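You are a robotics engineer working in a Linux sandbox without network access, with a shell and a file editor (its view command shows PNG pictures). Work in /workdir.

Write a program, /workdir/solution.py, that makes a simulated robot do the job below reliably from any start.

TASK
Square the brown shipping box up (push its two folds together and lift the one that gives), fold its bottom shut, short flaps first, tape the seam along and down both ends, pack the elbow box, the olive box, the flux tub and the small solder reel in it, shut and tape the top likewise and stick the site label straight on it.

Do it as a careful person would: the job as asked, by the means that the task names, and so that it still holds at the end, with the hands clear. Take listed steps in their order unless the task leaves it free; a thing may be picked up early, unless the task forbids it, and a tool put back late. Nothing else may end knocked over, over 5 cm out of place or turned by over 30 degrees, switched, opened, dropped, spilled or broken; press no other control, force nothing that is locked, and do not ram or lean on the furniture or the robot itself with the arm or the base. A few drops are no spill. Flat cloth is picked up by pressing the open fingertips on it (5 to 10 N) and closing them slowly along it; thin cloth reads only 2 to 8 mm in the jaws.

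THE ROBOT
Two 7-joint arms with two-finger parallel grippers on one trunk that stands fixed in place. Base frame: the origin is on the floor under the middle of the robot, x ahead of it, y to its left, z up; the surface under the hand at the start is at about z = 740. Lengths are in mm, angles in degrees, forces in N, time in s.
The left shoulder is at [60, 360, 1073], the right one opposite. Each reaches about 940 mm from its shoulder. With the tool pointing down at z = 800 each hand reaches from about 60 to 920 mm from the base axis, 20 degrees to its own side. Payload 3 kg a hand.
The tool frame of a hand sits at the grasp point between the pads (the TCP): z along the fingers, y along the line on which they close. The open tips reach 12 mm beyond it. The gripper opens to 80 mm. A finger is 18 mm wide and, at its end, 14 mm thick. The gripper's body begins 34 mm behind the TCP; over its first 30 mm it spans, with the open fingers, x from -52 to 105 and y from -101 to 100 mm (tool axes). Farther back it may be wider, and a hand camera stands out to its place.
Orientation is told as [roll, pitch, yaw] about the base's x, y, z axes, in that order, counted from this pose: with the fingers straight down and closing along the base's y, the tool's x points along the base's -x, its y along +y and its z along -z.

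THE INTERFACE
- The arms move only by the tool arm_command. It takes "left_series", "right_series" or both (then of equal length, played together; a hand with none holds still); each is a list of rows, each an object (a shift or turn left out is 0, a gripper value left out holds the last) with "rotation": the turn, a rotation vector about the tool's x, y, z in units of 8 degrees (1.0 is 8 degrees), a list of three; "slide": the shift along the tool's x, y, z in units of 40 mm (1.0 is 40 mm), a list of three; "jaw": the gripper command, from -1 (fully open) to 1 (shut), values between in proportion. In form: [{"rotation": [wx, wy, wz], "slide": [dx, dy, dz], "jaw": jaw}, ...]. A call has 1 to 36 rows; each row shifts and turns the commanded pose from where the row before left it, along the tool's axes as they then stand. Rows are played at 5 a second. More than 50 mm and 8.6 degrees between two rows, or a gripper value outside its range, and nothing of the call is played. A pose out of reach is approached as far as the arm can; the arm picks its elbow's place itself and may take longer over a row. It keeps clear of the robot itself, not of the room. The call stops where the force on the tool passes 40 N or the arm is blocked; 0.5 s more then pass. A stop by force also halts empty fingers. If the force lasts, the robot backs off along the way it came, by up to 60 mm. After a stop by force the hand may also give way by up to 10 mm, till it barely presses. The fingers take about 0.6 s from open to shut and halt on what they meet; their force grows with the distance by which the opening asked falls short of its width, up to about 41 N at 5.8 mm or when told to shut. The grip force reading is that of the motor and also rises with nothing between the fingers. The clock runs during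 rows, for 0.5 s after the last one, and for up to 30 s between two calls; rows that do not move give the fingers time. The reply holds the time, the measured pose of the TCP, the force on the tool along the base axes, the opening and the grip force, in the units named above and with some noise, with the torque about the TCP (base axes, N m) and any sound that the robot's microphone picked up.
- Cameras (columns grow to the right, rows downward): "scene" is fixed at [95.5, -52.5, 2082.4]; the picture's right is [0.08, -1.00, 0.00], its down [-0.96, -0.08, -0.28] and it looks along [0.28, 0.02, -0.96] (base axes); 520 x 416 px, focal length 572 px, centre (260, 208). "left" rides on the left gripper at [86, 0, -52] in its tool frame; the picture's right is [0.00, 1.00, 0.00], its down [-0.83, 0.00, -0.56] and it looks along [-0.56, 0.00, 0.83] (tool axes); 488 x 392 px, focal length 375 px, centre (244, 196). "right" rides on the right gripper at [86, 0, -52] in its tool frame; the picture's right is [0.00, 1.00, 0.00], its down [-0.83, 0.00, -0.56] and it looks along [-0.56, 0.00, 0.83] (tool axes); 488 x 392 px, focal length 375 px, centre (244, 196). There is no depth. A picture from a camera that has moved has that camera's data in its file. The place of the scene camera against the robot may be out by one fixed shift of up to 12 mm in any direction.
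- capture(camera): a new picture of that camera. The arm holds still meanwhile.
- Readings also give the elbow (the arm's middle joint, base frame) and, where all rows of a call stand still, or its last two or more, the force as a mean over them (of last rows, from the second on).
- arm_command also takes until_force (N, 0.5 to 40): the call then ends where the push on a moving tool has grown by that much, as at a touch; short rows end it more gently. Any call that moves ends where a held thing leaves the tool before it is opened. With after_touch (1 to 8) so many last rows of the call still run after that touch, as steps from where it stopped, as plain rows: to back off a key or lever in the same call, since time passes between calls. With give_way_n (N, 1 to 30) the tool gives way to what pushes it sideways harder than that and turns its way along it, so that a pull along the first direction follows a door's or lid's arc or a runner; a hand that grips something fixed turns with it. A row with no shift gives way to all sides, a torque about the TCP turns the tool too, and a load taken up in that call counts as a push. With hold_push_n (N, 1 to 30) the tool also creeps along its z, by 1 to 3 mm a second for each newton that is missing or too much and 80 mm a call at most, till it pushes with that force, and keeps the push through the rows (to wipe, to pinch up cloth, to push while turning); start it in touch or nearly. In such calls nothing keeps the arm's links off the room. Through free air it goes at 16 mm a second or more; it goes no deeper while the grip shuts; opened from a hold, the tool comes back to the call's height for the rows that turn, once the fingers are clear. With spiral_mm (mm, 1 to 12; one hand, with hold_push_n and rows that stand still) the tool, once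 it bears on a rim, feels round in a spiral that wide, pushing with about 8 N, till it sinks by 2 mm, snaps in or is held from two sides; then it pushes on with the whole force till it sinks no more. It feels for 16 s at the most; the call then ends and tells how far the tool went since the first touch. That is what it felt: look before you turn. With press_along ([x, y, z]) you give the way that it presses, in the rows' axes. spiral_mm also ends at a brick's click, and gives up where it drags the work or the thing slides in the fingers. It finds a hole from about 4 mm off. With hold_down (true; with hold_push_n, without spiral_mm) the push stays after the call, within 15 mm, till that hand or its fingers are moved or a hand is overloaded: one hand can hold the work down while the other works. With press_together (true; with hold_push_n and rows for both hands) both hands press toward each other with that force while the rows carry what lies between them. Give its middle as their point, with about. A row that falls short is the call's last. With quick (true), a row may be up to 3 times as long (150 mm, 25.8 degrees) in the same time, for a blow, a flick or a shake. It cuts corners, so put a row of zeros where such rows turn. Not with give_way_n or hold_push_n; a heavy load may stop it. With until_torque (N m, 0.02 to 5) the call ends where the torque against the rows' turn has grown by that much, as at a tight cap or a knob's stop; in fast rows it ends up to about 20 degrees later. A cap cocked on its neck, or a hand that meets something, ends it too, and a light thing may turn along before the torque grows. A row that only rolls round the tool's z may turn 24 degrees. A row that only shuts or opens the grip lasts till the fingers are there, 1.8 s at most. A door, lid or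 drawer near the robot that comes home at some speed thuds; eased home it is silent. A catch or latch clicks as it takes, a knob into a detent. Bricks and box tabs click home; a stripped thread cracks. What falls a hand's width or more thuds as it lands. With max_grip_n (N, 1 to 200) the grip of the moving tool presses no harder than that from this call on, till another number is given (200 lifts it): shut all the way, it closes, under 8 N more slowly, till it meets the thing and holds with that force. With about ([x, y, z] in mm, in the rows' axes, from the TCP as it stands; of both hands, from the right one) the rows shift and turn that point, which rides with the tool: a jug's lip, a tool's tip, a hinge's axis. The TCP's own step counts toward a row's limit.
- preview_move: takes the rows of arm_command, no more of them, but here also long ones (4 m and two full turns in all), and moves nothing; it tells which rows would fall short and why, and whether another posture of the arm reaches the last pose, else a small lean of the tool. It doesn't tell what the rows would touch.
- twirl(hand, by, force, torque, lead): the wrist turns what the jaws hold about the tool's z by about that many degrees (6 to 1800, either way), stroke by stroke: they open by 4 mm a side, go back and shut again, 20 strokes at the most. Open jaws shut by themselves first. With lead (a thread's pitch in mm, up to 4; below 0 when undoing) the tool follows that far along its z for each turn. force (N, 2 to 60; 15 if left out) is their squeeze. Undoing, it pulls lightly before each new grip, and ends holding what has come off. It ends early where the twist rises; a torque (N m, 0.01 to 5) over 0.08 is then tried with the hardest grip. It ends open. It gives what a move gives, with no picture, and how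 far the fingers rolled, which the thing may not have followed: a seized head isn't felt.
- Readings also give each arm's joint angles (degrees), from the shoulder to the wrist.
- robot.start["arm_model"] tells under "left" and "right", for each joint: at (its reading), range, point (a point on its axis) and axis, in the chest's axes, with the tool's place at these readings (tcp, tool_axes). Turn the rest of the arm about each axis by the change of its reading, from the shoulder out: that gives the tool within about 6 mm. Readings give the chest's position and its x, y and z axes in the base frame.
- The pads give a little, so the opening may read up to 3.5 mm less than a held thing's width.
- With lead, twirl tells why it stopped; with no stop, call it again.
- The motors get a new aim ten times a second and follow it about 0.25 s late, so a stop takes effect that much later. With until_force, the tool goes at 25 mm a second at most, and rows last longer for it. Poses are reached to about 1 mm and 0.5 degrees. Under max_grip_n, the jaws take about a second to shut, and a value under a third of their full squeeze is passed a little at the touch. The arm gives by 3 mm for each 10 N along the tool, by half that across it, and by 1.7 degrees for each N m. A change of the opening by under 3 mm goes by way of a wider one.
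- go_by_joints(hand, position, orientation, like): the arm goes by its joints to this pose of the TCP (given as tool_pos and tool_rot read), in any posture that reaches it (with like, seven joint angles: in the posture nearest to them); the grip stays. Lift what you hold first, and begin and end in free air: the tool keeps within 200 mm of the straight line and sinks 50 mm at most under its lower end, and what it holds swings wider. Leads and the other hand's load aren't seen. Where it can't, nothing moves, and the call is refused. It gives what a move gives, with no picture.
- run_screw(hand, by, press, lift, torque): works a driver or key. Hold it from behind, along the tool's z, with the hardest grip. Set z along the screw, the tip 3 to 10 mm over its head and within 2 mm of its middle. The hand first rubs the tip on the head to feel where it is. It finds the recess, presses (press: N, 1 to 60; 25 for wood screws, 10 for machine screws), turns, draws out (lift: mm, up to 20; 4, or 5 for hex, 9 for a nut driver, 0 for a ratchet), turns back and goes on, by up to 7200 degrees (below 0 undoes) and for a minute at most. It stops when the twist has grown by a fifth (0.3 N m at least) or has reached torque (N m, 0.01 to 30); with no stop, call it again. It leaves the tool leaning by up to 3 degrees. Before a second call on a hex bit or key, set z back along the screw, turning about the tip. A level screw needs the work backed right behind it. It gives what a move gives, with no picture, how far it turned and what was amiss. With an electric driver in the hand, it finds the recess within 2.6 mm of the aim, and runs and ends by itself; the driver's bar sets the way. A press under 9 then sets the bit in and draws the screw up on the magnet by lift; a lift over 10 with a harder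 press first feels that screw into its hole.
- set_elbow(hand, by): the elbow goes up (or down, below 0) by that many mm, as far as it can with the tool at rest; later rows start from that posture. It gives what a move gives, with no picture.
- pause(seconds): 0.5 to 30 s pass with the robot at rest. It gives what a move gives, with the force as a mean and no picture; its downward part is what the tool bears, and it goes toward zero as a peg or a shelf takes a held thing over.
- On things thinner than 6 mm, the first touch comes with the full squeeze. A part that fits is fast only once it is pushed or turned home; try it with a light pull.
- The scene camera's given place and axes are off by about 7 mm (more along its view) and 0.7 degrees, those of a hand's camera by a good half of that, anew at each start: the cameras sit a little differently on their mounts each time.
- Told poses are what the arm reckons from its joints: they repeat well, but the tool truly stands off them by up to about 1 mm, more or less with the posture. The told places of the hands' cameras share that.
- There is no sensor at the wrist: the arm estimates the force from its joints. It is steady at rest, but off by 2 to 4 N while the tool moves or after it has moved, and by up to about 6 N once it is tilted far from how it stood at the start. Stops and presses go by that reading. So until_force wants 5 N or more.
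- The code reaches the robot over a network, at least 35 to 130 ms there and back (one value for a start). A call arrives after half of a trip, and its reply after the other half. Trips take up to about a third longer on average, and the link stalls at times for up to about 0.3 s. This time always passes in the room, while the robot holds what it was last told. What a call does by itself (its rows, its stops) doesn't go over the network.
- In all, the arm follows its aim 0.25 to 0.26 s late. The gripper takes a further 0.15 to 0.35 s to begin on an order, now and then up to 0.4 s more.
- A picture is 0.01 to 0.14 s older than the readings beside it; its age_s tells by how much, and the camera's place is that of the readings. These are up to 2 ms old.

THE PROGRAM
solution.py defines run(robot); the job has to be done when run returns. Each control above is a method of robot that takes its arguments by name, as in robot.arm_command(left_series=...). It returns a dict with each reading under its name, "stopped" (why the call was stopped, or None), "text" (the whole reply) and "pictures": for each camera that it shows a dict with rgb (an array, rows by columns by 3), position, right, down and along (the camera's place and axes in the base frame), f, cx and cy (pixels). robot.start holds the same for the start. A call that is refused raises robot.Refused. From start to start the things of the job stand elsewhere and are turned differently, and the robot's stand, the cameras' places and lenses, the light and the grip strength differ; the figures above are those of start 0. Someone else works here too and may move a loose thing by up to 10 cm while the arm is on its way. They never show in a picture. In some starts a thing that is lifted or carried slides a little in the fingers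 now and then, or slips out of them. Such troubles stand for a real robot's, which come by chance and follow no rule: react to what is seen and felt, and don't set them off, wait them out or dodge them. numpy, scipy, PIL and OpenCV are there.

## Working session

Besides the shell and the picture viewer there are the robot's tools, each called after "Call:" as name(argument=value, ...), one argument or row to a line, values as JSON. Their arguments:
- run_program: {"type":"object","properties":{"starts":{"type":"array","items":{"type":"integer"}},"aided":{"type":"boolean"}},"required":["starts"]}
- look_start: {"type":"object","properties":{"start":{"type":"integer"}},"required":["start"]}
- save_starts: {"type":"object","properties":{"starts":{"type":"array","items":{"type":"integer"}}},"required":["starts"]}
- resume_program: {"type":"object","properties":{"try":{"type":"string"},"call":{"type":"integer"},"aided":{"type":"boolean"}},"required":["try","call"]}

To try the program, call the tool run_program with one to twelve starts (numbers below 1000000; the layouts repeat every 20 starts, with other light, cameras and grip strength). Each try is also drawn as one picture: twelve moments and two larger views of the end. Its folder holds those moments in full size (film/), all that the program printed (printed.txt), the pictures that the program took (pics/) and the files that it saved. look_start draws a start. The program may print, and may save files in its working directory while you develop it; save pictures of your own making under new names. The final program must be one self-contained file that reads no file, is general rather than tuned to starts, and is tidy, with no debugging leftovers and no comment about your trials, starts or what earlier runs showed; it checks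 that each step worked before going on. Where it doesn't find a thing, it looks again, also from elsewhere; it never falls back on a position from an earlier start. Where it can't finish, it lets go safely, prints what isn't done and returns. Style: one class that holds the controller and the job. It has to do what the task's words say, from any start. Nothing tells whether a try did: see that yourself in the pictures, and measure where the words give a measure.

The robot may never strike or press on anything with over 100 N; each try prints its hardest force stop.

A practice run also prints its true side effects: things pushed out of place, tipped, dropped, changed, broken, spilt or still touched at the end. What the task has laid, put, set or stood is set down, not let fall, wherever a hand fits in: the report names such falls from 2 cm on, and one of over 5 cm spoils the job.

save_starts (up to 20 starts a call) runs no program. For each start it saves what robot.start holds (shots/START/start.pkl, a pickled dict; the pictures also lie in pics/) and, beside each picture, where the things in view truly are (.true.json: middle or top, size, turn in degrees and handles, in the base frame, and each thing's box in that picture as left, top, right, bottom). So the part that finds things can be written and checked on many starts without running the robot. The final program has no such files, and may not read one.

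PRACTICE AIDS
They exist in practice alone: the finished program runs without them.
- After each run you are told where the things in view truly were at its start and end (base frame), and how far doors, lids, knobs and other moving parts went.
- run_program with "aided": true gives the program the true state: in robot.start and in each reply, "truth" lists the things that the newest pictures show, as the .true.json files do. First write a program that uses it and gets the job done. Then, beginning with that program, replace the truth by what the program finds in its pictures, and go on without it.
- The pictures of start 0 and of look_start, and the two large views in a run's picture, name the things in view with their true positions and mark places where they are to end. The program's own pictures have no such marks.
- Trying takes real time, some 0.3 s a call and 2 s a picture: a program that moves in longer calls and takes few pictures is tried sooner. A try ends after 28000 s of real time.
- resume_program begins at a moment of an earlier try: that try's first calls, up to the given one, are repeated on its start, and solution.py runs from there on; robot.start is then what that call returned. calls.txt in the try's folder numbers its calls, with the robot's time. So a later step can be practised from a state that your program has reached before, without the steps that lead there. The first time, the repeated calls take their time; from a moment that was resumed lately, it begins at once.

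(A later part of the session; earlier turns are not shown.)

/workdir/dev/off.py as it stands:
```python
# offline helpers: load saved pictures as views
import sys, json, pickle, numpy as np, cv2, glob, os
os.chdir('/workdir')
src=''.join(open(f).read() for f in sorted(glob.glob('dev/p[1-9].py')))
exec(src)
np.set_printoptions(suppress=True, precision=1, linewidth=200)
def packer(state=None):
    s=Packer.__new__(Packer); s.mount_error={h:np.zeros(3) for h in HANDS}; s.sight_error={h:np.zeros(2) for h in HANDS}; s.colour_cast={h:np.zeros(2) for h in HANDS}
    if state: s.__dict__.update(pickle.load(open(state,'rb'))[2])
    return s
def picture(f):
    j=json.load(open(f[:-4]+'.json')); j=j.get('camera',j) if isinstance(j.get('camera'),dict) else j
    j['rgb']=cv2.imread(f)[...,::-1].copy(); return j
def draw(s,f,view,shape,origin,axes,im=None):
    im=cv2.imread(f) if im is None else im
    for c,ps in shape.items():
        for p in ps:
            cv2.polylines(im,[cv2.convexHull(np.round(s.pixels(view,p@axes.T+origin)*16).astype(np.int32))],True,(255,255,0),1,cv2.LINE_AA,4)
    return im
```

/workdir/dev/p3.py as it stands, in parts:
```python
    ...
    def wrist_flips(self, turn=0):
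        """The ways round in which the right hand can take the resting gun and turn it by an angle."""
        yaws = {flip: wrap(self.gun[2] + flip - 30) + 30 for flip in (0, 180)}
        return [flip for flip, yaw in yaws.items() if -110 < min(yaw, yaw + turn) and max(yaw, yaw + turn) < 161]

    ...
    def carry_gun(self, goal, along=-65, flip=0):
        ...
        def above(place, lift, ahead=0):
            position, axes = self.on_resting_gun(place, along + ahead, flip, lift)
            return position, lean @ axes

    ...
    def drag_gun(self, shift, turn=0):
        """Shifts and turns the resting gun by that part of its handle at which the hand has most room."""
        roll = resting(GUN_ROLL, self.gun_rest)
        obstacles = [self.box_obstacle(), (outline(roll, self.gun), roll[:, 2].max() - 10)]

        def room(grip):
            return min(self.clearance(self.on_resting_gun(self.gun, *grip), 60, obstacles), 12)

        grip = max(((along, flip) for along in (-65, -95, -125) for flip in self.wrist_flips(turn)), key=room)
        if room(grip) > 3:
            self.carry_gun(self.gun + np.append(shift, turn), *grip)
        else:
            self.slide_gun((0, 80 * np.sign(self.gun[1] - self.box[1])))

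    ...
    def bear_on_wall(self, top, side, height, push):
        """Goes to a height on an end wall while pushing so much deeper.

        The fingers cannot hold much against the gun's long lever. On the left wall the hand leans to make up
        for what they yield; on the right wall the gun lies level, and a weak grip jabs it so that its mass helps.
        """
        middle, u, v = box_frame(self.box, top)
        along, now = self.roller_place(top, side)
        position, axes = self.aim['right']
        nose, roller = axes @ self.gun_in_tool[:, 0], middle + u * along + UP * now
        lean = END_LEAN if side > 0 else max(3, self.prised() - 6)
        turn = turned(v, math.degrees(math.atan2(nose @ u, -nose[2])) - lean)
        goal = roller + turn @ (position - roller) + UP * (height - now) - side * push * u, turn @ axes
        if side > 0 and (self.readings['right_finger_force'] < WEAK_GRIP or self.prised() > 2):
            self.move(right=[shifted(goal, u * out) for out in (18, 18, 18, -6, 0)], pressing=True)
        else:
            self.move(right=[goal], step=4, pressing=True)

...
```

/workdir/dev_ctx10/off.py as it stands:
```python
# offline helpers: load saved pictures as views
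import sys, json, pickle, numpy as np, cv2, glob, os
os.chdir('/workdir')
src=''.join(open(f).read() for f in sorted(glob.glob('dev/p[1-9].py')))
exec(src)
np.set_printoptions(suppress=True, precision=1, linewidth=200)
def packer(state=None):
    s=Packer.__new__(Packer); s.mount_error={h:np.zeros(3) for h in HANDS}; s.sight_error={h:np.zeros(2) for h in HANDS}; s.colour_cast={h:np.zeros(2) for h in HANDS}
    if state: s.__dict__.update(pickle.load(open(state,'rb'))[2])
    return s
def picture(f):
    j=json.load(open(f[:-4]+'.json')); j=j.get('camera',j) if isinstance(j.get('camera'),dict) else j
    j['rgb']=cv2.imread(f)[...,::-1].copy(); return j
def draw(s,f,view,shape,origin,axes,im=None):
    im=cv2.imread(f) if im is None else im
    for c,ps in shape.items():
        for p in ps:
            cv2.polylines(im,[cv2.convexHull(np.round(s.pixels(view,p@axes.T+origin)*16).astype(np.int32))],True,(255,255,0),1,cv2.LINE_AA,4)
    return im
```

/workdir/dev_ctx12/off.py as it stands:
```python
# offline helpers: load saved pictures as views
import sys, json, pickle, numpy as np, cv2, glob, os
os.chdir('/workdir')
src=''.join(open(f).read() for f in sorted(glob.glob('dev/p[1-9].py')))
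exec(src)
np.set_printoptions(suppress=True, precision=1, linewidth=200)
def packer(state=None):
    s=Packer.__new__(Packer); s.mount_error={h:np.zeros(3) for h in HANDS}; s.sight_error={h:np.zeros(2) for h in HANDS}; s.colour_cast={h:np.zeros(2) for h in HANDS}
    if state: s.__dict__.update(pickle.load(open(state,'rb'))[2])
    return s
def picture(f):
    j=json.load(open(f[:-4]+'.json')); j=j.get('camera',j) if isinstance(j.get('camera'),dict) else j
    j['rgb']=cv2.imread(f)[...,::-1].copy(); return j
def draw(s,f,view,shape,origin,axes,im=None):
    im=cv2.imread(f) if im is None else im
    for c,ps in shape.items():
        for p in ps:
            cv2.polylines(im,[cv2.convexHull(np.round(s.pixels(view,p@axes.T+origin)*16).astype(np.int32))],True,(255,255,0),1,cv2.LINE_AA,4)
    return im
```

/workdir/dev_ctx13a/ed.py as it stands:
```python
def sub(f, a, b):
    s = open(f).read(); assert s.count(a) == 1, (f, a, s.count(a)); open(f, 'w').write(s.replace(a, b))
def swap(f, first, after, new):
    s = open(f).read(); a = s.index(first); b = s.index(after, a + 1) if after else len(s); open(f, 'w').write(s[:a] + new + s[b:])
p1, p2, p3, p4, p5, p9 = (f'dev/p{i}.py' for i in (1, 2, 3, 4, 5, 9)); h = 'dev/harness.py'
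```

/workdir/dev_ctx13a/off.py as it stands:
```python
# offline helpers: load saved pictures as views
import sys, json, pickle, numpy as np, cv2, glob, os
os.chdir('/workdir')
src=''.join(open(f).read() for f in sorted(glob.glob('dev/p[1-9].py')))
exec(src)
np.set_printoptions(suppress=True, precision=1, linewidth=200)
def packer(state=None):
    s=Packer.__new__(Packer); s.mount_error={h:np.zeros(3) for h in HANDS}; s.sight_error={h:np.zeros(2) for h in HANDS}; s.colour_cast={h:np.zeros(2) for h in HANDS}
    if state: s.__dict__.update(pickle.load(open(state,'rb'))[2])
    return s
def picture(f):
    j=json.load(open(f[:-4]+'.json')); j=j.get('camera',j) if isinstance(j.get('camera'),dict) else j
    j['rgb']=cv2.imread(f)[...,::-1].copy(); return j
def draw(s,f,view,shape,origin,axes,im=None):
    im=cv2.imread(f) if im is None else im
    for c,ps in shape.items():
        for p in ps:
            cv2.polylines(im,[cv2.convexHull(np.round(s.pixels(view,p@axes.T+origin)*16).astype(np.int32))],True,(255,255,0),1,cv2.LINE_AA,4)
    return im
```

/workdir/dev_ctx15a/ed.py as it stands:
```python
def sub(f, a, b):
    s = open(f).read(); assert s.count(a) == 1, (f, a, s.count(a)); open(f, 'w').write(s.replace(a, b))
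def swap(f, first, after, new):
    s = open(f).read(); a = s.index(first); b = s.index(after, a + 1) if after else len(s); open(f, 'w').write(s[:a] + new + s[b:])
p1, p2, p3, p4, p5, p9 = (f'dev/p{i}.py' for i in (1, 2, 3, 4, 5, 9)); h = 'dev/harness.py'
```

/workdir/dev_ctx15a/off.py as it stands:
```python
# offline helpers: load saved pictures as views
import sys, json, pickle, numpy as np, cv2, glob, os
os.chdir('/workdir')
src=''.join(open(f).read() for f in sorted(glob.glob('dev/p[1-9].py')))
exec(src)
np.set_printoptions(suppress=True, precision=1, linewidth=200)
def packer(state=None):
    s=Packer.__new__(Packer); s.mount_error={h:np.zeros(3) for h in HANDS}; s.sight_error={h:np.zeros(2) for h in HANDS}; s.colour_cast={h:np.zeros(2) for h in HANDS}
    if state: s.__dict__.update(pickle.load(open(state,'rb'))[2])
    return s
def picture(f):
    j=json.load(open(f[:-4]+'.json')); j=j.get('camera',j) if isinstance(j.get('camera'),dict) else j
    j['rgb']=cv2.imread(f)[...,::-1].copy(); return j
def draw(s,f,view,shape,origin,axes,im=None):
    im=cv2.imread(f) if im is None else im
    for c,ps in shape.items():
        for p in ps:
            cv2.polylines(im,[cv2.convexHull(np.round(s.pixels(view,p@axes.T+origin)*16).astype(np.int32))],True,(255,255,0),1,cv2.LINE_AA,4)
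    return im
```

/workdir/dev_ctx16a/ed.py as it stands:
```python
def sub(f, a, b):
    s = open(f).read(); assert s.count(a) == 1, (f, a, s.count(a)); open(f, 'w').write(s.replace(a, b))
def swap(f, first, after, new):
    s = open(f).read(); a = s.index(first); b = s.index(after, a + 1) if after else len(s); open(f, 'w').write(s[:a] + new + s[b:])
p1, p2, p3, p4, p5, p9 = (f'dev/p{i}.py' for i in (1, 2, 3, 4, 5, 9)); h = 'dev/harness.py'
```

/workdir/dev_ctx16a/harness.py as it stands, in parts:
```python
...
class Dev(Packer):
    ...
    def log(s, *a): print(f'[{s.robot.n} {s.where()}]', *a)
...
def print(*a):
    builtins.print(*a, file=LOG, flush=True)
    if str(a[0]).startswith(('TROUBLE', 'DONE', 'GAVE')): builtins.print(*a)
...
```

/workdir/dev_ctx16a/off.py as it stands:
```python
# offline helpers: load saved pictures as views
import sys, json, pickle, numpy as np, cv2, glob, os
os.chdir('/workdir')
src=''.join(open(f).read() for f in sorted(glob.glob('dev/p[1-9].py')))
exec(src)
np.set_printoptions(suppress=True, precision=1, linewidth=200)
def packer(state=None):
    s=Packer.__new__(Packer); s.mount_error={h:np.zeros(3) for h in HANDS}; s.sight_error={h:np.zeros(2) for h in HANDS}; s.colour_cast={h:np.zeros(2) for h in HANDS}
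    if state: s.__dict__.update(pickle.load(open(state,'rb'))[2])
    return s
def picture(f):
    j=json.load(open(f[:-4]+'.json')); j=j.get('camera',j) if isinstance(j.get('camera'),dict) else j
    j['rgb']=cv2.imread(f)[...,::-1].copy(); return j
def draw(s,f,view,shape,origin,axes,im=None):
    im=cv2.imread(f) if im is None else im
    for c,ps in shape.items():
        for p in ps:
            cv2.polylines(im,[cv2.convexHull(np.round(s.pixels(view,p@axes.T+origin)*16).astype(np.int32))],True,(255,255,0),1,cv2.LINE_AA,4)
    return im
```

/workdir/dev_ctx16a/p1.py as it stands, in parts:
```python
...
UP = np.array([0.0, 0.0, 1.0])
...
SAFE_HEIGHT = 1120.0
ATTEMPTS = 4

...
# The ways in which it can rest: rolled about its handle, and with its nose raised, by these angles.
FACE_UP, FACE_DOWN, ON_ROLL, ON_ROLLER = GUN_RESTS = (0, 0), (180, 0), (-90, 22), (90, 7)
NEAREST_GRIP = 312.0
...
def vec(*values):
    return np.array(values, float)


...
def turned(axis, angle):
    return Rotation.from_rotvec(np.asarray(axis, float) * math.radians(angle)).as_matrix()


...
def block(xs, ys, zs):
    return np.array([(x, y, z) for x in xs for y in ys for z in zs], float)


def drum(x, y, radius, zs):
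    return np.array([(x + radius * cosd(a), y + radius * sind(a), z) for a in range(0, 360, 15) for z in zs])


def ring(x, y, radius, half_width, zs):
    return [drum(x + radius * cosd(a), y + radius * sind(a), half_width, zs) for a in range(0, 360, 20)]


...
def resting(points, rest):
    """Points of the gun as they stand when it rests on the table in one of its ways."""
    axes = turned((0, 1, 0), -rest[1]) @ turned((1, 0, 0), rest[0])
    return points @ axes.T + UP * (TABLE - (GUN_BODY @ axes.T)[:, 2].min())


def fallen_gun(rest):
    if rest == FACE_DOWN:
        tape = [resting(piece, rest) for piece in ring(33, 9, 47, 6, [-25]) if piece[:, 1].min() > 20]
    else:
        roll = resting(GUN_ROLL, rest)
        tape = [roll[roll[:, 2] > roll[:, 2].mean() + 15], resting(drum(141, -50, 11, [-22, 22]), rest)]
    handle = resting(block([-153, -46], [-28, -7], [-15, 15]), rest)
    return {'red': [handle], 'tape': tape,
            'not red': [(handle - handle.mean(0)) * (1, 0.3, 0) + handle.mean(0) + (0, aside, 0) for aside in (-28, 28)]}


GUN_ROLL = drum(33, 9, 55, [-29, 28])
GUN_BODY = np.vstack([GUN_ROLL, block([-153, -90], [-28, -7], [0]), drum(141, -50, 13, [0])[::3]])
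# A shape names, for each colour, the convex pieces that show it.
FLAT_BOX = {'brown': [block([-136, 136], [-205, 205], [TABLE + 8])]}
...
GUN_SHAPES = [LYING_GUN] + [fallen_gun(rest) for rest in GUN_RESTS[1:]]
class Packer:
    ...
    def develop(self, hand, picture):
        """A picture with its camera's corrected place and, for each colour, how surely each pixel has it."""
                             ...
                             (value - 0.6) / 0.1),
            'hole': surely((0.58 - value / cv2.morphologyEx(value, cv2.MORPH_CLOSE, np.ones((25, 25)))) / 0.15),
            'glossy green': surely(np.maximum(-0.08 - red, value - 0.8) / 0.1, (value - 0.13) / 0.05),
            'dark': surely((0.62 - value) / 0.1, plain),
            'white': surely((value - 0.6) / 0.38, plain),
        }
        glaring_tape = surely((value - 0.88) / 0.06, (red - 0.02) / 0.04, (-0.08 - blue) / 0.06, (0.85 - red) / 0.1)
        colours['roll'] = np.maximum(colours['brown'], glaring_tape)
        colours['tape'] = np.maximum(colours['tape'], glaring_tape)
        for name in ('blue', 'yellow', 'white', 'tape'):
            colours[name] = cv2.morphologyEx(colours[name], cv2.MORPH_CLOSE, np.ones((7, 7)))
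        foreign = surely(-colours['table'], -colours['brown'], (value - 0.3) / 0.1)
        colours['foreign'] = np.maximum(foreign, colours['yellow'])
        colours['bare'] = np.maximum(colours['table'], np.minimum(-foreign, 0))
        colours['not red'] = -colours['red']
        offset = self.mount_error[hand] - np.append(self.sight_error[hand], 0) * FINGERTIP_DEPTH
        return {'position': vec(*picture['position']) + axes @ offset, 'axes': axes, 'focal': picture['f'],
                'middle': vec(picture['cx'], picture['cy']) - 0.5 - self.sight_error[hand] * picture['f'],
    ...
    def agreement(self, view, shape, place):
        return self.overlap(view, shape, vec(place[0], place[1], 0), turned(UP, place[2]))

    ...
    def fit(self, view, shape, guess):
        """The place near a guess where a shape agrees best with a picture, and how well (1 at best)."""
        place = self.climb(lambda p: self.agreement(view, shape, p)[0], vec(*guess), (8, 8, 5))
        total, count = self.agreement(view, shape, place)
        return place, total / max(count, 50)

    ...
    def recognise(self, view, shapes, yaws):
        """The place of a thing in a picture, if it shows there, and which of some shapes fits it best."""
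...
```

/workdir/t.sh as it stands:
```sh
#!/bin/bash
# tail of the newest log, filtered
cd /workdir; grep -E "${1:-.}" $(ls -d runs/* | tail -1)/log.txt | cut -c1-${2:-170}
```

View /workdir/v/a.png

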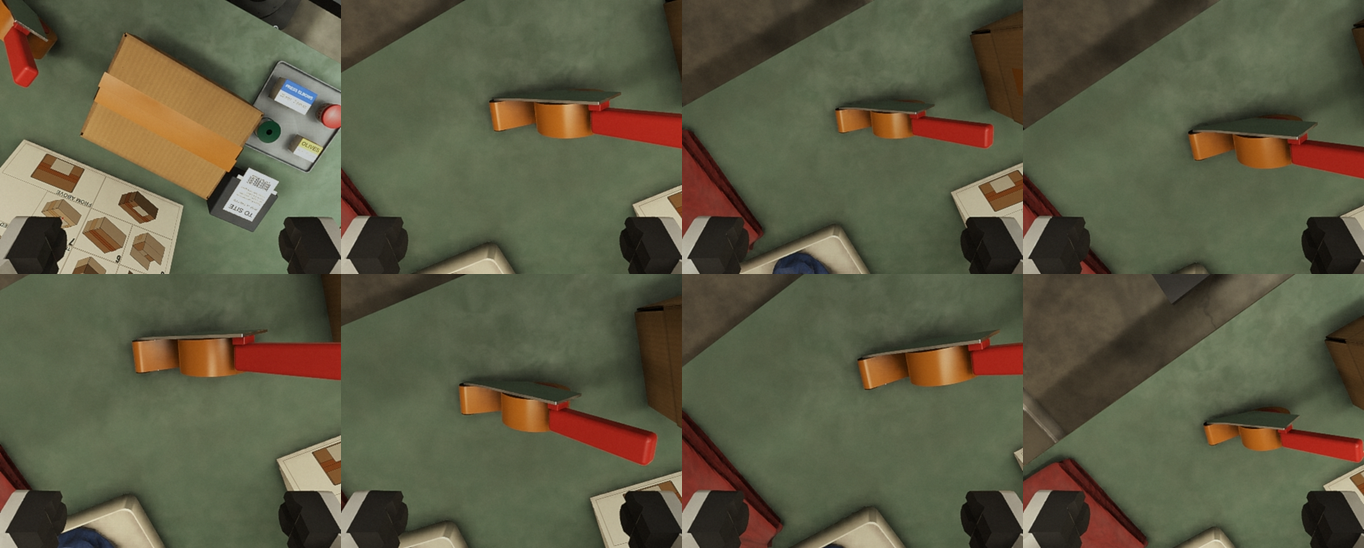

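```bash
cd /workdir && awk '/^== 13/,/TROUBLE/' runs/140_start198/log.txt | grep -v swing | cut -c1-150 | tail -42;  echo; awk '/^== 13/,0' runs/140_start196/log.txt | grep -E "^(TROUBLE|\[(3[6-9][0-9]|40[0-9]|45[0-9]|46[0-2]) )" | grep -v swing | cut -c1-150 | head -60
```

```text
[317 bear_on_wall:1739]    wall (-45.0, 6) [-137.9  -45.3] pry 1.4 [-0.2  3.6 -4.5] 
[318 bear_on_wall:1739]    wall (-45.0, 6) [-137.3  -45.2] pry 2.5 [-0.9  4.3 -4.5] 
[319 bear_on_wall:1739]    wall (-45.0, 6) [-136.   -45.2] pry 3.6 [-0.4  4.2 -3.6] 
[320 bear_on_wall:1739]    wall (-45.0, 6) [-135.9  -45.7] pry 4.7 [-0.8  3.2 -3. ] 
[321 bear_on_wall:1739]    wall (-45.0, 6) [-136.2  -45.2] pry 6.1 [ 0.1  3.2 -2.2] 
[322 bear_on_wall:1739]    wall (-45.0, 6) [-137.4  -44.9] pry 7.5 [ 0.8  4.6 -2.6] 
[323 bear_on_wall:1739]    wall (-45.0, 6) [-138.  -44.] pry 8.9 [-0.2  4.2 -4. ] 
[324 bear_on_wall:1739]    wall (-45.0, 6) [-138.1  -45.1] pry 10.3 [-0.5  4.7 -3.1] rip
[325 bear_on_wall:1739]    wall (-28, 5) [-138.   -27.9] pry 11.4 [-0.2  3.2 -4.2] rip
[326 bear_on_wall:1739]    wall (-6, 4) [-138.1   -6.2] pry 11.9 [-1.4  3.1 -4.8] rip
[327 start_tape:1266] roller [-132.1   30. ] [-130.    30.5   -1.7] 21.9 [-0.5 -1.5 -5.7] [ 0.4  4.8 17.3] 
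[328 start_tape:1268] roller [-106.1   24. ] [-104.    25.2   -1.6] 21.9 [-0.8 -0.3 -2.4] [ 0.7  4.1 17.1] 
[329 start_tape:1270] roller [-106.1   21. ] [-104.4   22.    -1.9] 21.9 [ 0.  -0.7 -2.4] [ 0.2  4.4 17.4] 
[330 start_tape:1270] roller [-106.1   18. ] [-103.9   19.1   -1.8] 21.9 [-0.6 -1.1 -2.8] [ 0.2  4.3 17.4] 
[331 start_tape:1270] roller [-106.1   15. ] [-104.3   18.6   -1.5] 21.9 [0.6 0.2 3.5] [ 0.5  3.9 17.1] rip
[333 tape_seam:1279] roller [ 60.   7. -15.] [56.5 12.7  0.2] 22.1 [0.1 1.5 4.4] [ 1.6  0.7 -0.3] rip, rip, rip, rip
[334 tape_seam:1281] roller [114.   6. -18.] [110.   12.2  -1.2] 22.1 [0.  1.7 5.2] [0.9 0.3 0.4] rip, rip
[337 end_tape:1286] roller [142.1  11.  -18. ] [144.7  11.8  -2.4] 21.9 [ 0.3  0.2 -5.5] [-3.1  0.2 10.9] 
[338 end_tape:1287] roller [146.1   2.  -82. ] [145.1   1.1   2.1] 22.6 [-0.1 -2.2 -3.5] [-3.3  0.2 11.2] rip
[339 bear_on_wall:1739]    wall (-12, 2) [147.1 -10.1] pry 1.4 [-1.4 -3.6 -5.7] 
[340 bear_on_wall:1739]    wall (-28, 3) [143.7 -27.9] pry 1.4 [-1.4 -3.1 -5.1] 
[341 bear_on_wall:1739]    wall (-28, 3) [142.8 -33.2] pry 2.5 [-1.1 -1.4 -5.4] 
[342 bear_on_wall:1739]    wall (-28, 3) [142.1 -34. ] pry 3.9 [-1.2 -2.5 -5.9] 
[343 bear_on_wall:1739]    wall (-28, 3) [140.1 -32.5] pry 4.7 [-1.3 -2.4 -5.2] 
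[344 bear_on_wall:1739]    wall (-28, 3) [141.1 -37.2] pry 6.9 [-1.2 -1.5 -5.7] 
[345 bear_on_wall:1739]    wall (-28, 3) [140.7 -33.6] pry 8.3 [-0.8 -1.7 -3.9] 
[346 bear_on_wall:1739]    wall (-28, 3) [139.9 -32.3] pry 9.2 [-1.1 -3.  -6. ] 
[347 bear_on_wall:1739]    wall (-28, 3) [140.7 -36.1] pry 11.1 [-0.8 -1.8 -5.2] 
[348 bear_on_wall:1739]    wall (-28, 3) [141.1 -33.3] pry 12.5 [-1.1 -2.9 -5. ] 
[349 bear_on_wall:1739]    wall (-28, 3) [141.2 -32.7] pry 13.6 [ 0.2 -2.1 -6.5] 
[350 bear_on_wall:1739]    wall (-28, 3) [141.4 -34.1] pry 15.0 [-0.2 -1.9 -5.5] 
[351 bear_on_wall:1739]    wall (-28, 3) [142.9 -35.8] pry 16.9 [-0.8 -2.5 -5.4] 
[352 bear_on_wall:1739]    wall (-28, 3) [142.3 -31. ] pry 17.8 [ 0.1 -1.2 -6.4] 
[353 bear_on_wall:1739]    wall (-28, 3) [144.  -34.4] pry 19.4 [-1.5 -2.  -4.9] 
[354 bear_on_wall:1739]    wall (-47.0, 2) [143.  -49.7] pry 20.0 [-0.4 -2.  -5.1] 
[355 end_tape:1292] heard: snap
[355 end_tape:1292] roller [135. -45. -41.] [132.9 -43.3   0.8] 27.2 [ 0.2 -3.2 -6.1] [-0.5  0.1  9.3] snap
[356 end_tape:1293] roller [208. -45. -37.] [206.5 -43.8   1.9] 26.4 [ 0.4 -1.2 -5.3] [-0.7  0.6 10.7] 
[357 run_tape:1318] roller [256.1  20.  -20. ] [254.9  20.1   0.8] 22.7 [ 0.2 -1.9 -5.6] [ 0.3 -0.8  9.2] 
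[361 put_gun_back:1149] STOP stopped in row 8 (right hand): touch [ 450.1  299.9 1150.7] [ 652.8 -483.4 1017. ]
[367] found box [ 487.7 -156.9   -0.7] 0
TROUBLE [373] the tape does not run the whole way tape_top:1399 tape:1391

TROUBLE [305] what was held slipped out of the fingers tape_top:1399 tape:1386 take_gun:1112
[360 sight_gun:1718] gun reach None [-22.1  32.5 267.2] grip 25.2
[360 sight_seam:1720] seam [-4.  0.  0.] true None [ 483.7 -156.5   -0.5]
[361 start_tape:1250] roller [-146.1  -45.     3. ] [-145.9  -44.8   -0.3] 22.0 [ 0.1 -0.7 -5.3] [ 0.5  0.1 20. ] 
[362 jab_left_wall:1224] roller [-128.1  -45.     3. ] [-132.1  -45.5   -3.4] 22.0 [ 0.   2.5 -5.2] [ 0.8  0.4 18.6] rip
[363 start_tape:1260] roller [-128.1  -10.     3. ] [-131.4  -10.    -3.1] 22.0 [ 0.6  1.8 -5.5] [ 0.6  1.4 19.2] 
[364 jab_left_wall:1224] roller [-128.1  -10.     3. ] [-128.9  -10.2   -2.8] 22.0 [ 0.6  0.2 -6.9] [ 1.2 -3.  18.7] 
[365 jab_left_wall:1224] roller [-128.1  -10.     3. ] [-131.3   -9.1   -1.7] 22.0 [ 2.3  1.  -3.4] [ 2.5 -2.2 17.9] 
[366 jab_left_wall:1224] roller [-128.1  -10.     3. ] [-129.7   -9.9   -2. ] 22.0 [ 0.   0.8 -6.2] [ 0.6  0.1 17.8] 
[367 start_tape:1266] roller [-132.1   30. ] [-129.3   30.9   -1.7] 22.0 [ 1.1  0.  -5. ] [ 0.   0.8 19.4] 
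[368 start_tape:1268] roller [-106.1   24. ] [-105.4   25.3   -1.5] 22.0 [ 0.2 -0.8 -5.8] [-0.1  0.9 18.9] 
[369 start_tape:1270] roller [-106.1   21. ] [-105.4   22.2   -1.7] 22.0 [ 0.3 -1.1 -5. ] [ 0.   1.2 18.9] 
[370 start_tape:1270] roller [-106.1   18. ] [-105.5   18.3   -1.8] 22.0 [ 0.2 -1.  -5.4] [-0.1  1.3 19.1] 
[371 start_tape:1270] roller [-106.1   15. ] [-105.8   15.3   -1.8] 22.0 [ 0.6 -0.1 -4.4] [-0.4  1.3 19.1] 
[372 start_tape:1270] roller [-106.1   12. ] [-105.1   12.6   -1.8] 22.0 [ 1.2 -0.2 -4.9] [-1.   1.9 19.9] 
[373 start_tape:1270] roller [-106.1    9. ] [-106.     9.7   -1.4] 22.0 [ 0.9 -1.1 -4.7] [-0.2  1.  19.6] 
[374 start_tape:1270] roller [-106.1    6. ] [-105.9    7.    -1.4] 22.0 [ 1.6 -1.2 -3.8] [-0.3  1.2 19.6] 
[375 start_tape:1270] roller [-106.1    3. ] [-105.4    6.8   -1.5] 22.0 [ 1.3 -1.5  3.9] [-0.1  1.1 19.1] snap, rip
[376 run_tape:1310] left hand out of reach, approached as far as the arm can: row 8 (row 8: the arm would meet the other arm; short by 10.0 mm and 0.0
[376 run_tape:1310] [ 377 -162  878] [ 84  35 -16 104 -41  63 -49] [ 107  118 1288] [ 485  -18 1132] [ 105  -10  -62  115  -13   67 -132] [ 135 -358 1
[377 tape_seam:1279] roller [ 60.   7. -15.] [55.6 12.8  1.6] 22.0 [2.1 0.2 3.9] [-0.1 -2.2  3.4] rip, rip, rip, rip
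[378 tape_seam:1281] roller [115.   6. -18.] [112.   12.2   0.5] 22.0 [2.4 1.  4.5] [-0.5 -1.5  3.6] rip, rip
[381 end_tape:1286] roller [142.1  11.  -18. ] [144.2  12.4  -0.3] 22.0 [ 0.3  1.4 -5.2] [ 0.2  3.1 11.8] 
[382 end_tape:1287] roller [146.1   2.  -82. ] [145.9  -1.1   0.8] 22.8 [ 2.5 -0.2 -5. ] [-2.   2.  11.6] 
[383 bear_on_wall:1739]    wall (-12, 2) [149.2 -10.2] pry 2.2 [ 3.1  0.2 -6.3] 
[384 bear_on_wall:1739]    wall (-28, 3) [146.4 -27. ] pry 2.2 [ 3.  -0.9 -7.3] 
[385 bear_on_wall:1739]    wall (-28, 3) [146.6 -37.4] pry 4.4 [ 3.6  1.2 -4.2] rip
[386 bear_on_wall:1739]    wall (-47.0, 2) [146.2 -53.1] pry 5.6 [ 3.6 -0.2 -4.6] 
[387 bear_on_wall:1739]    wall (-47.0, 2) [144.7 -46.7] pry 5.6 [ 0.7  2.  -5.1] 
[388 bear_on_wall:1739]    wall (-47.0, 2) [147.5 -55.9] pry 7.8 [ 2.7  1.4 -4.2] 
[389 bear_on_wall:1739]    wall (-47.0, 2) [144.2 -47.6] pry 7.8 [ 2.7  2.1 -5. ] 
[390 bear_on_wall:1739]    wall (-47.0, 2) [145.1 -51.2] pry 8.9 [ 3.3  2.2 -3.9] rip
[391 end_tape:1292] roller [137.1 -45.  -41. ] [134.7 -44.7  -1.3] 25.2 [ 2.3  2.  -6.5] [ 0.7 -0.2 10.8] 
[392 end_tape:1293] heard: snap
[392 end_tape:1293] roller [210.1 -45.  -37. ] [209.8 -45.6  -1. ] 25.2 [ 1.5 -0.5 -4.3] [ 0.3  0.4 11. ] snap
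[393 run_tape:1318] roller [256.1  20.  -20. ] [255.2  20.3  -0.4] 22.4 [ 0.3 -2.1 -6.4] [ 0.3  1.4 11.6] 
[397 put_gun_back:1149] STOP stopped in row 8 (right hand): touch [ 450.5  301.8 1148.2] [ 655.6 -631.9 1017.2]
TROUBLE [409] the tape does not run the whole way tape_top:1399 tape:1391
[450 bear_on_wall:1739]    wall (-45.0, 6) [-136.7  -45. ] pry 3.3 [ 0.2  2.4 -6. ] 
[451 bear_on_wall:1739]    wall (-45.0, 6) [-135.1  -45.4] pry 4.4 [ 1.3  3.7 -4.5] 
[452 bear_on_wall:1739]    wall (-45.0, 6) [-135.3  -44.4] pry 5.6 [ 0.7  4.  -5.1] 
[453 bear_on_wall:1739]    wall (-45.0, 6) [-139.6  -46.3] pry 7.8 [-0.2  4.6 -6.1] 
[454 bear_on_wall:1739]    wall (-45.0, 6) [-134.1  -44.8] pry 7.8 [-0.6  3.5 -7.2] 
[455 bear_on_wall:1739]    wall (-45.0, 6) [-139.   -44.7] pry 10.0 [ 0.9  3.5 -6.6] 
[456 bear_on_wall:1739]    wall (-45.0, 6) [-137.5  -44.1] pry 11.1 [ 1.   3.3 -6.1] 
[457 bear_on_wall:1739]    wall (-45.0, 6) [-138.4  -44.3] pry 12.2 [ 0.8  1.9 -6.2] 
[458 bear_on_wall:1739]    wall (-45.0, 6) [-142.4  -45.1] pry 14.4 [ 0.8  3.1 -7.1] 
[459 bear_on_wall:1739]    wall (-45.0, 6) [-142.2  -44.7] pry 15.6 [ 0.9  3.1 -5.6] 
[460 bear_on_wall:1739]    wall (-45.0, 6) [-142.2  -44.1] pry 16.7 [-0.4  3.3 -6.3] 
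[461 bear_on_wall:1739]    wall (-45.0, 6) [-143.   -44.3] pry 17.8 [ 0.1  3.5 -5.6] 
[462 bear_on_wall:1739]    wall (-45.0, 6) [-142.3  -44.6] pry 18.9 [-1.4  3.9 -5.2] 
TROUBLE [462] the tape does not stick tape_top:1399 tape:1387 run_tape:1308 start_tape:1258
```

```bash
cd /workdir; cat > dev/st.py <<'E'
import re,glob,sys
rows=[]
for f in sorted(sum((glob.glob(f'runs/{r}_*/log.txt') for r in sys.argv[1:]),[])):
    cur=None
    for l in open(f):
        m=re.search(r'gun reach None .* grip ([\d.]+)',l)
        if m: cur=dict(f=f[5:17],grip=float(m[1]),L='',R='',side='L'); rows.append(cur)
        if cur is None: continue
        if 'end_tape' in l and 'roller' in l: cur['side']='R'
        if '   wall' in l or 'jab_left' in l:
            if 'heard' in l: continue
            m=re.search(r'wall \((-[\d.]+)',l)
            k=m[1] if m else 'j'
            if cur.get('k')!=k: cur[cur['side']]+=' '
            cur['k']=k; cur[cur['side']]+=('R' if 'rip' in l else 'j' if k=='j' else '.')
            p=re.search(r'pry ([\d.]+)',l)
            if p: cur['p'+cur['side']]=float(p[1])
        if 'TROUBLE' in l: cur['t']=l[8:50].strip(); cur=None
for r in sorted(rows,key=lambda r:r['grip']):
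    if r['grip']<34 or 't' in r: print(r['f'][9:],r['grip'],r['L'].ljust(20),r.get('pL',''),'|',r['R'].ljust(22),r.get('pR',''),r.get('t',''))
E
python3 dev/st.py 131 140
```

```text
176 20.6  jRR                  |                         [305] the tape gun did not get onto the to
176 20.8  RR                   |  . .R R                3.9 
176 20.9  RR                   |  . .R .R               5.8 
176 21.0  jRR                  |                         [365] a pose was out of reach tape_top:139
197 21.2  RR                   |  . ....R .R            11.7 [139] stopped in row 22 (left hand): the f
191 23.6  RjR                  |  . .R R                5.0 
191 23.8  RR                   |  . .R R                5.8 
196 24.6  jRjjj                |  . .......R .R         16.7 
184 24.8  .......R R R        11.1 |  . .R R                3.9 [304] stopped in row 8 (left hand): the fo
184 24.8  RjR                  |  . .R R                5.6 
196 24.8  ................    18.9 |                         [462] the tape does not stick tape_top:139
198 24.9  ........R R R       12.5 |  . .......R ...R       14.7 
198 25.0  ........R R R       11.4 |  . ..R ..R             6.9 
196 25.1  RjR                  |  . ......R .R          14.4 [305] what was held slipped out of the fin
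198 25.1  ........R R R       11.9 |  . .............. .    20.0 [373] the tape does not run the whole way
196 25.2  Rjjj                 |  . .R ....R            8.9 [409] the tape does not run the whole way
190 25.7  ........R R R       11.4 |  . ..........R R       18.3 
180 25.8  ......R R R         9.4 |  . .R ..R              5.3 
180 26.0  ......R . R         9.4 |  . .R R                3.3 [214] what was held slipped out of the fin
190 26.3  ........R R R       12.2 |  . .R ..R              6.4 
175 28.6  ....R R R           5.8 |  . .R R                3.1 
175 29.3  ....R R R           5.8 |  . R R                 2.2 
185 29.8  ..R R R             4.2 |  . R R                 3.1 [293] what was held slipped out of the fin
195 33.4  .R R R              2.8 |  . ..R R               1.4 
188 33.9  .R R R              2.8 |  . ..R R               1.4 
188 33.9  .R R R              2.8 |  . ..R R               1.4 
178 40.7  .R R R              1.9 |  . .R R                0.8 [407] the label is not on the box press_la
178 41.0  R . R               0.8 |  . .R R                0.8 [201] what was held slipped out of the fin
```

```bash
cd /workdir && cat > /tmp/e.py <<'E'
exec(open('dev/ed.py').read())
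sub(p1, "FACE_UP, FACE_DOWN, ON_ROLL, ON_ROLLER = GUN_RESTS = (0, 0), (180, 0), (-90, 22), (90, 7)", "FACE_UP, FACE_DOWN, ON_ROLL, ON_ROLLER, ON_NOSE = GUN_RESTS = (0, 0), (180, 0), (-90, 22), (90, 7), (-90, -48)")
sub(p1, "ATTEMPTS = 4", "ATTEMPTS = 6")
sub(p3, "        grip = max(((along, flip) for along in (-65, -95, -125) for flip in self.wrist_flips(turn)), key=room)\n",
"""        spots = (-135,) if self.gun_rest == ON_NOSE else (-65, -95, -125)
        grip = max(((along, flip) for along in spots for flip in self.wrist_flips(turn)), key=room)
""")
sub(p3, "for out in (18, 18, 18, -6, 0)]", "for out in (18, 18, 18, -18, 0)]")
E
python3 /tmp/e.py; cat > /tmp/c.py <<'E'
exec(open('dev/off.py').read())
s=packer('runs/140_start197/state4.pkl')
fs=sorted(glob.glob('runs/140_start197/pics/*_right.png'))[-33:-22]
for f in fs:
    v=s.develop('right',picture(f)); r=s.recognise(v,GUN_SHAPES,range(0,360,8))
    g=s.fit(v,GUN_SHAPES[4],vec(478,-454,-109))
    print(f[-13:],r,g[0],'%.2f'%g[1],['%.2f'%(lambda t:t[0]/max(t[1],1))(s.agreement(v,dict([p]),g[0])) for p in GUN_SHAPES[4].items()])
E
python3 /tmp/c.py; ./b.sh 13 140_start198 13
```

```text
186_right.png (array([ 454.9, -514.3,  202.8]), 3) [ 483.4 -454.9 -105.7] 0.13 ['0.83', '-0.41', '0.24']
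188_right.png (None, None) [ 470.3 -466.3 -110.3] 0.53 ['0.92', '0.13', '0.73']
190_right.png (None, None) [ 480.1 -454.6 -109.3] 0.50 ['0.96', '0.07', '0.65']
193_right.png (None, None) [ 476.5 -461.8 -106.7] 0.43 ['0.88', '0.12', '0.55']
195_right.png (None, None) [ 473.5 -466.4 -108.8] 0.59 ['0.98', '0.10', '0.91']
197_right.png (None, None) [ 480.7 -454.5 -108.7] 0.49 ['0.94', '0.05', '0.50']
199_right.png (None, None) [ 471.6 -469.7 -107.9] 0.52 ['0.93', '0.29', '0.86']
201_right.png (None, None) [ 481.7 -455.8 -107.7] 0.40 ['0.87', '0.02', '0.29']
203_right.png (None, None) [ 479.7 -454.9 -108.7] 0.56 ['1.00', '0.06', '0.97']
205_right.png (None, None) [ 481.8 -454.2 -108.2] 0.35 ['0.90', '-0.02', '0.31']
207_right.png (None, None) [ 474.1 -469.1 -106.9] 0.57 ['0.95', '0.34', '0.88']
runs/140_start198/state13.pkl call 289
```

```bash
cd /workdir && cat > /tmp/c.py <<'E'
exec(open('dev/off.py').read())
s=packer('runs/140_start197/state4.pkl')
ims=[]
for n in (190,195,197,203,205,207):
    f=f'runs/140_start197/pics/{n}_right.png'
    v=s.develop('right',picture(f))
    im=cv2.imread(f); m=v['colours']['tape']>0; im[m]=(im[m]*0.6+np.array([0,0,100])).astype(np.uint8) if 0 else im[m]
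    a=draw(s,f,v,GUN_SHAPES[4],vec(478,-454,0),turned(UP,-109),im)
    t=(np.clip(v['colours']['tape'],0,1)*255).astype(np.uint8)
    ims.append(np.hstack([a[80:300,130:],cv2.cvtColor(t,cv2.COLOR_GRAY2BGR)[80:300,130:]]))
cv2.imwrite('v/a.png',np.vstack([np.hstack(ims[i:i+2]) for i in (0,2,4)]))
E
python3 /tmp/c.py
```

```text
(no output)
```

View /workdir/v/a.png

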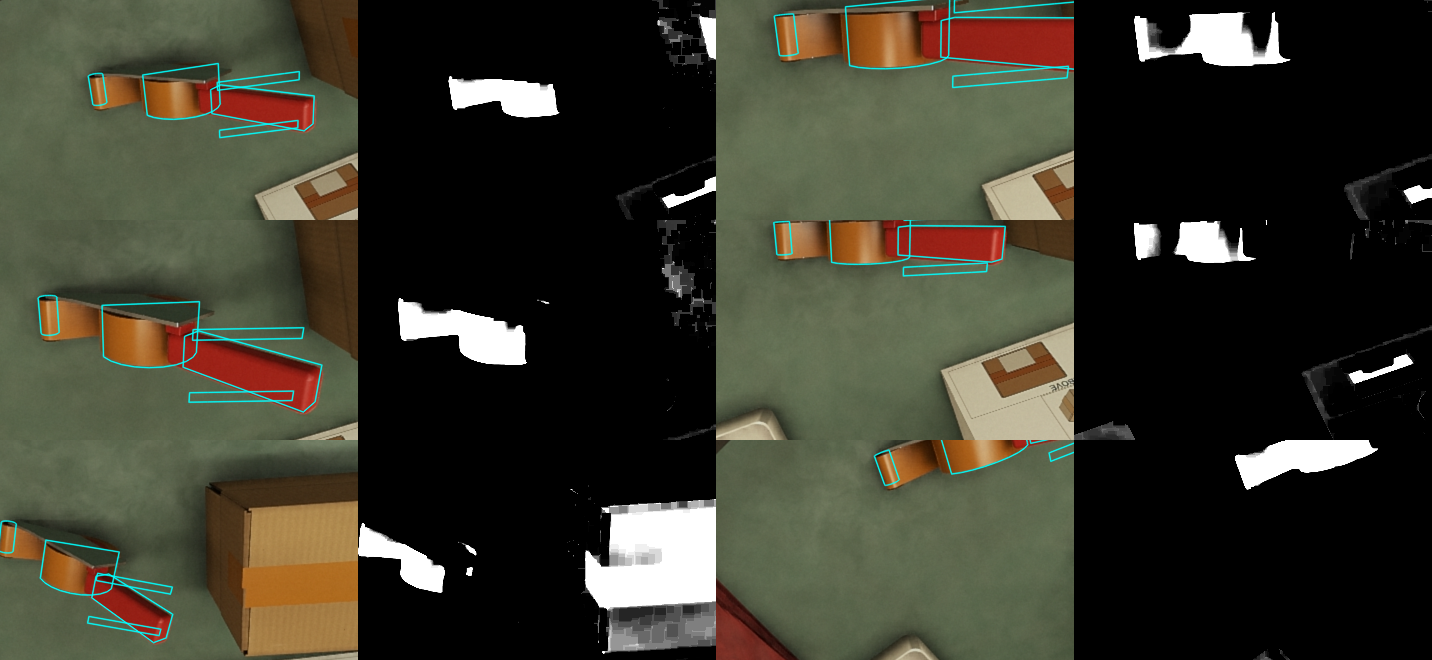

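Call:
resume_program(
  try="140_start198",
  call=289,
)

```text
start 198: the program ran to its end; ended at 859 s after 71 calls; force stops 0; side effects: none; picture: runs/141_start198/film.png
truly, at the start (base frame, mm): brown shipping box middle [519.0, -36.0, 742.0], turned -75.0 degrees; elbow box middle [500.0, 262.0, 764.0], turned -157.0 degrees; brown shipping box inside top [475.0, -47.0, 828.0], turned -75.0 degrees; olive box middle [376.0, 308.0, 760.0], turned -157.0 degrees; flux tub middle [407.0, 224.0, 764.0], turned -157.0 degrees; small solder reel middle [470.0, 347.0, 759.0], turned -157.0 degrees; site label middle [671.0, 218.0, 815.0], turned -86.0 degrees; order tray middle [441.0, 287.0, 746.0], turned -157.0 degrees; brown shipping box left bottom flap middle [423.0, -25.0, 749.0], turned to 0.0 degrees (shut 90.0, open 0.0); brown shipping box front bottom flap middle [428.0, -60.0, 742.0], turned to 0.0 degrees (shut 90.0, open 0.0); brown shipping box left wall middle [510.0, -2.0, 749.0], turned to 2.0 degrees (shut 90.0, open 0.0); label feeder middle [697.0, 220.0, 777.0], turned -86.0 degrees; brown shipping box back bottom flap middle [470.0, -224.0, 752.0], turned to 0.0 degrees (shut 90.0, open 0.0); brown shipping box left top flap middle [597.0, 21.0, 749.0], turned to 0.0 degrees (shut 90.0, open 0.0); brown shipping box back wall middle [561.0, -200.0, 752.0], turned to 178.0 degrees (shut 90.0, open 0.0); brown shipping box front top flap middle [609.0, -12.0, 742.0], turned to 0.0 degrees (shut 90.0, open 0.0)
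truly, at the end (base frame, mm): brown shipping box middle [575.0, -159.0, 792.0], turned -90.0 degrees; site label middle [671.0, 218.0, 815.0], turned -86.0 degrees; order tray middle [441.0, 287.0, 746.0], turned -157.0 degrees; brown shipping box right top flap middle [488.0, -236.0, 839.0], turned to 90.8 degrees (shut 90.0, open 0.0); red tape gun middle [588.0, -472.0, 769.0], turned 5.0 degrees; brown shipping box right wall middle [487.0, -279.0, 792.0], turned to 90.7 degrees (shut 90.0, open 0.0)
truly, parts that move: brown shipping box left bottom flap turns from 90 (shut) to 0 (open) degrees: 0 at the start, 0 to 149.4 on the way, 89.7 at the end; brown shipping box front bottom flap turns from 90 (shut) to 0 (open) degrees: 0 at the start, 0 to 90.4 on the way, 90 at the end; brown shipping box left wall turns from 90 (shut) to 0 (open) degrees: 2 at the start, 2 to 130.3 on the way, 90.7 at the end; brown shipping box back bottom flap turns from 90 (shut) to 0 (open) degrees: 0 at the start, 0 to 90.3 on the way, 90 at the end; brown shipping box left top flap turns from 90 (shut) to 0 (open) degrees: 0 at the start, 0 to 151.3 on the way, 91.8 at the end; brown shipping box back wall turns from 90 (shut) to 0 (open) degrees: 178 at the start, 49.7 to 178 on the way, 89.3 at the end; brown shipping box front top flap turns from 90 (shut) to 0 (open) degrees: 0 at the start, -43.3 to 90.3 on the way, 90.2 at the end; brown shipping box back top flap turns from 90 (shut) to 0 (open) degrees: 0 at the start, -42.7 to 90.4 on the way, 90.3 at the end
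DONE
```

```bash
cd /workdir && ./t.sh 'end_tape|wall \(-(12|28, 3|47)' 140
```

```text
[337 end_tape:1287] roller [142.1  11.  -18. ] [144.   11.   -1.1] 22.2 [-0.2  0.5 -5.2] [-1.8  0.7 10.7] 
[338 end_tape:1288] roller [146.1   2.  -82. ] [144.7   0.3  -0.8] 22.6 [-0.3 -2.3 -3.4] [-2.   0.9 10.7] 
[339 bear_on_wall:1740]    wall (-12, 2) [151.2 -23.8] pry 4.4 [-0.7 -3.  -5.7] rip
[340 bear_on_wall:1740]    wall (-28, 3) [149.9 -31.1] pry 5.3 [-2.1 -1.7 -5.5] rip
[341 bear_on_wall:1740]    wall (-47.0, 2) [151.  -54.9] pry 6.9 [-0.3 -1.2 -4.6] rip
[342 end_tape:1293] roller [143. -45. -41.] [141.4 -44.5   0.7] 24.6 [ 0.4 -2.  -6.5] [-1.1  0.7 10.1] 
[343 end_tape:1294] heard: snap
[343 end_tape:1294] roller [216. -45. -37.] [215.5 -46.2   0.1] 24.6 [ 0.2 -1.5 -4.8] [-1.5  1.9 10.7] snap
```

```bash
cd /workdir && cat > /tmp/e.py <<'E'
exec(open('dev/ed.py').read())
swap(p1, "def fallen_gun(rest):", "GUN_ROLL = ", '''def fallen_gun(rest):
    handle, spine = (resting(block([-153, -46], *section), rest) for section in (([-28, -7], [-15, 15]), ([-17], [0])))
    beside = {'not red': [np.vstack([spine + (0, side * aside, 0) for aside in (25, 31)]) for side in (1, -1)]}
    if rest == FACE_DOWN:
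        core = drum(33, 9, 35, [-25])
        return {'red': [handle, resting(core[core[:, 1] > 22], rest)], **beside,
                'roll': [resting(piece, rest) for piece in ring(33, 9, 47, 6, [-25]) if piece[:, 1].min() > 20]}
    roll = resting(GUN_ROLL, rest)
    ahead, _, above = (roll - roll.mean(0)).T
    showing = (above > 15) & ((ahead > -15) | (rest != ON_NOSE))
    return {'red': [handle], 'tape': [roll[showing], resting(drum(141, -50, 11, [-22, 22]), rest)], **beside}


''')
sub(p1, "        colours['tape'] = np.maximum(colours['tape'], glaring_tape)\n", "")
E
python3 /tmp/e.py; cat > /tmp/c.py <<'E'
import sys
exec(open('dev/off.py').read())
old={}; exec(''.join(open(f).read() for f in sorted(glob.glob('dev_ctx16a/p[1-9].py'))), old)
cv2.setNumThreads(1)
for r in sys.argv[1:]:
    r,k=r.split(':')
    st=sorted(glob.glob(f'runs/{r}/state*.pkl'))[-1]
    s=packer(st); o=old['Packer'].__new__(old['Packer']); o.__dict__.update(s.__dict__)
    n=same=0
    fs=[(f,p) for f in sorted(glob.glob(f'runs/{r}/pics/*_right.png')) for p in [picture(f)] if (1100<p['position'][2]<1330 and p['position'][1]<-250 and p['along'][2]<-0.9)]
    for f,p in fs[-int(k):]:
        a=o.recognise(o.develop('right',p),old['GUN_SHAPES'],range(0,360,8)); b=s.recognise(s.develop('right',p),GUN_SHAPES,range(0,360,8)); n+=1
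        if a[1]!=b[1] or (a[0] is not None and np.abs(a[0]-b[0]).max()>4): print(f[5:].replace('/pics/',' ').replace('_right.png',''),*a,*b)
        else: same+=1
    print(r,n,same,flush=True)
E
(timeout 560 python3 /tmp/c.py 140_start197:10 131_start185:12 111_start166:19 113_start166:15 > /tmp/o1 2>&1 &) ; timeout 560 python3 /tmp/c.py 123_start170:11 123_start173:11 125_start174:18 140_start196:20 > /tmp/o2 2>&1; sleep 15; cat /tmp/o1 /tmp/o2 | cut -c1-150
cat > /tmp/r.py <<'E'
import re,glob,collections
C=collections.Counter()
for f in sorted(glob.glob('runs/131_*/log.txt')+glob.glob('runs/14*/log.txt')):
    cur=None
    for l in open(f):
        if 'heard:' in l: continue
        if 'start_tape' in l and 'roller' in l and '[-106' in l.split('roller')[1][:8]: cur=dict(top=l.count('rip')) if cur is None or 'a' in cur else {**cur,'top':cur['top']+l.count('rip')}
        elif cur is None: continue
        elif 'tape_seam' in l: cur['top']+=l.count('rip'); cur['a']=0
        elif 'end_tape' in l and '-45.' not in l: cur['top']+=l.count('rip')
        elif '   wall' in l:
            k=re.search(r'wall \((-[\d.]+)',l)[1]; cur[k]=cur.get(k,0)+l.count('rip')
        elif 'end_tape' in l: C[str([v for k,v in cur.items() if k!='a'])]+=1; cur=None
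print(C)
E
python3 /tmp/r.py
```

```text
140_start197 248 None None [ 482.4 -453.4  251.5] 4
140_start197 254 None None [ 482.3 -453.7  252.1] 4
140_start197 258 None None [ 484.5 -453.9  252.2] 4
140_start197 260 None None [ 475.6 -464.3  251.7] 4
140_start197 262 None None [ 482.9 -453.8  252.2] 4
140_start197 10 5
131_start185 12 12
111_start166 419 [ 598.  -411.   206.6] 1 [ 602.  -411.3  207.7] 1
111_start166 19 18
113_start166 15 15
123_start170 11 11
123_start173 11 11
125_start174 264 [ 437.6 -476.2  308.8] 2 None None
125_start174 18 17
140_start196 20 20
Counter({'[7, 0, 1, 1]': 23, '[8, 0, 1, 1]': 14, '[9, 0, 1, 1]': 1, '[6, 0, 1, 1]': 1, '[8, 0, 0, 0]': 1, '[7, 1, 1, 1]': 1})
```

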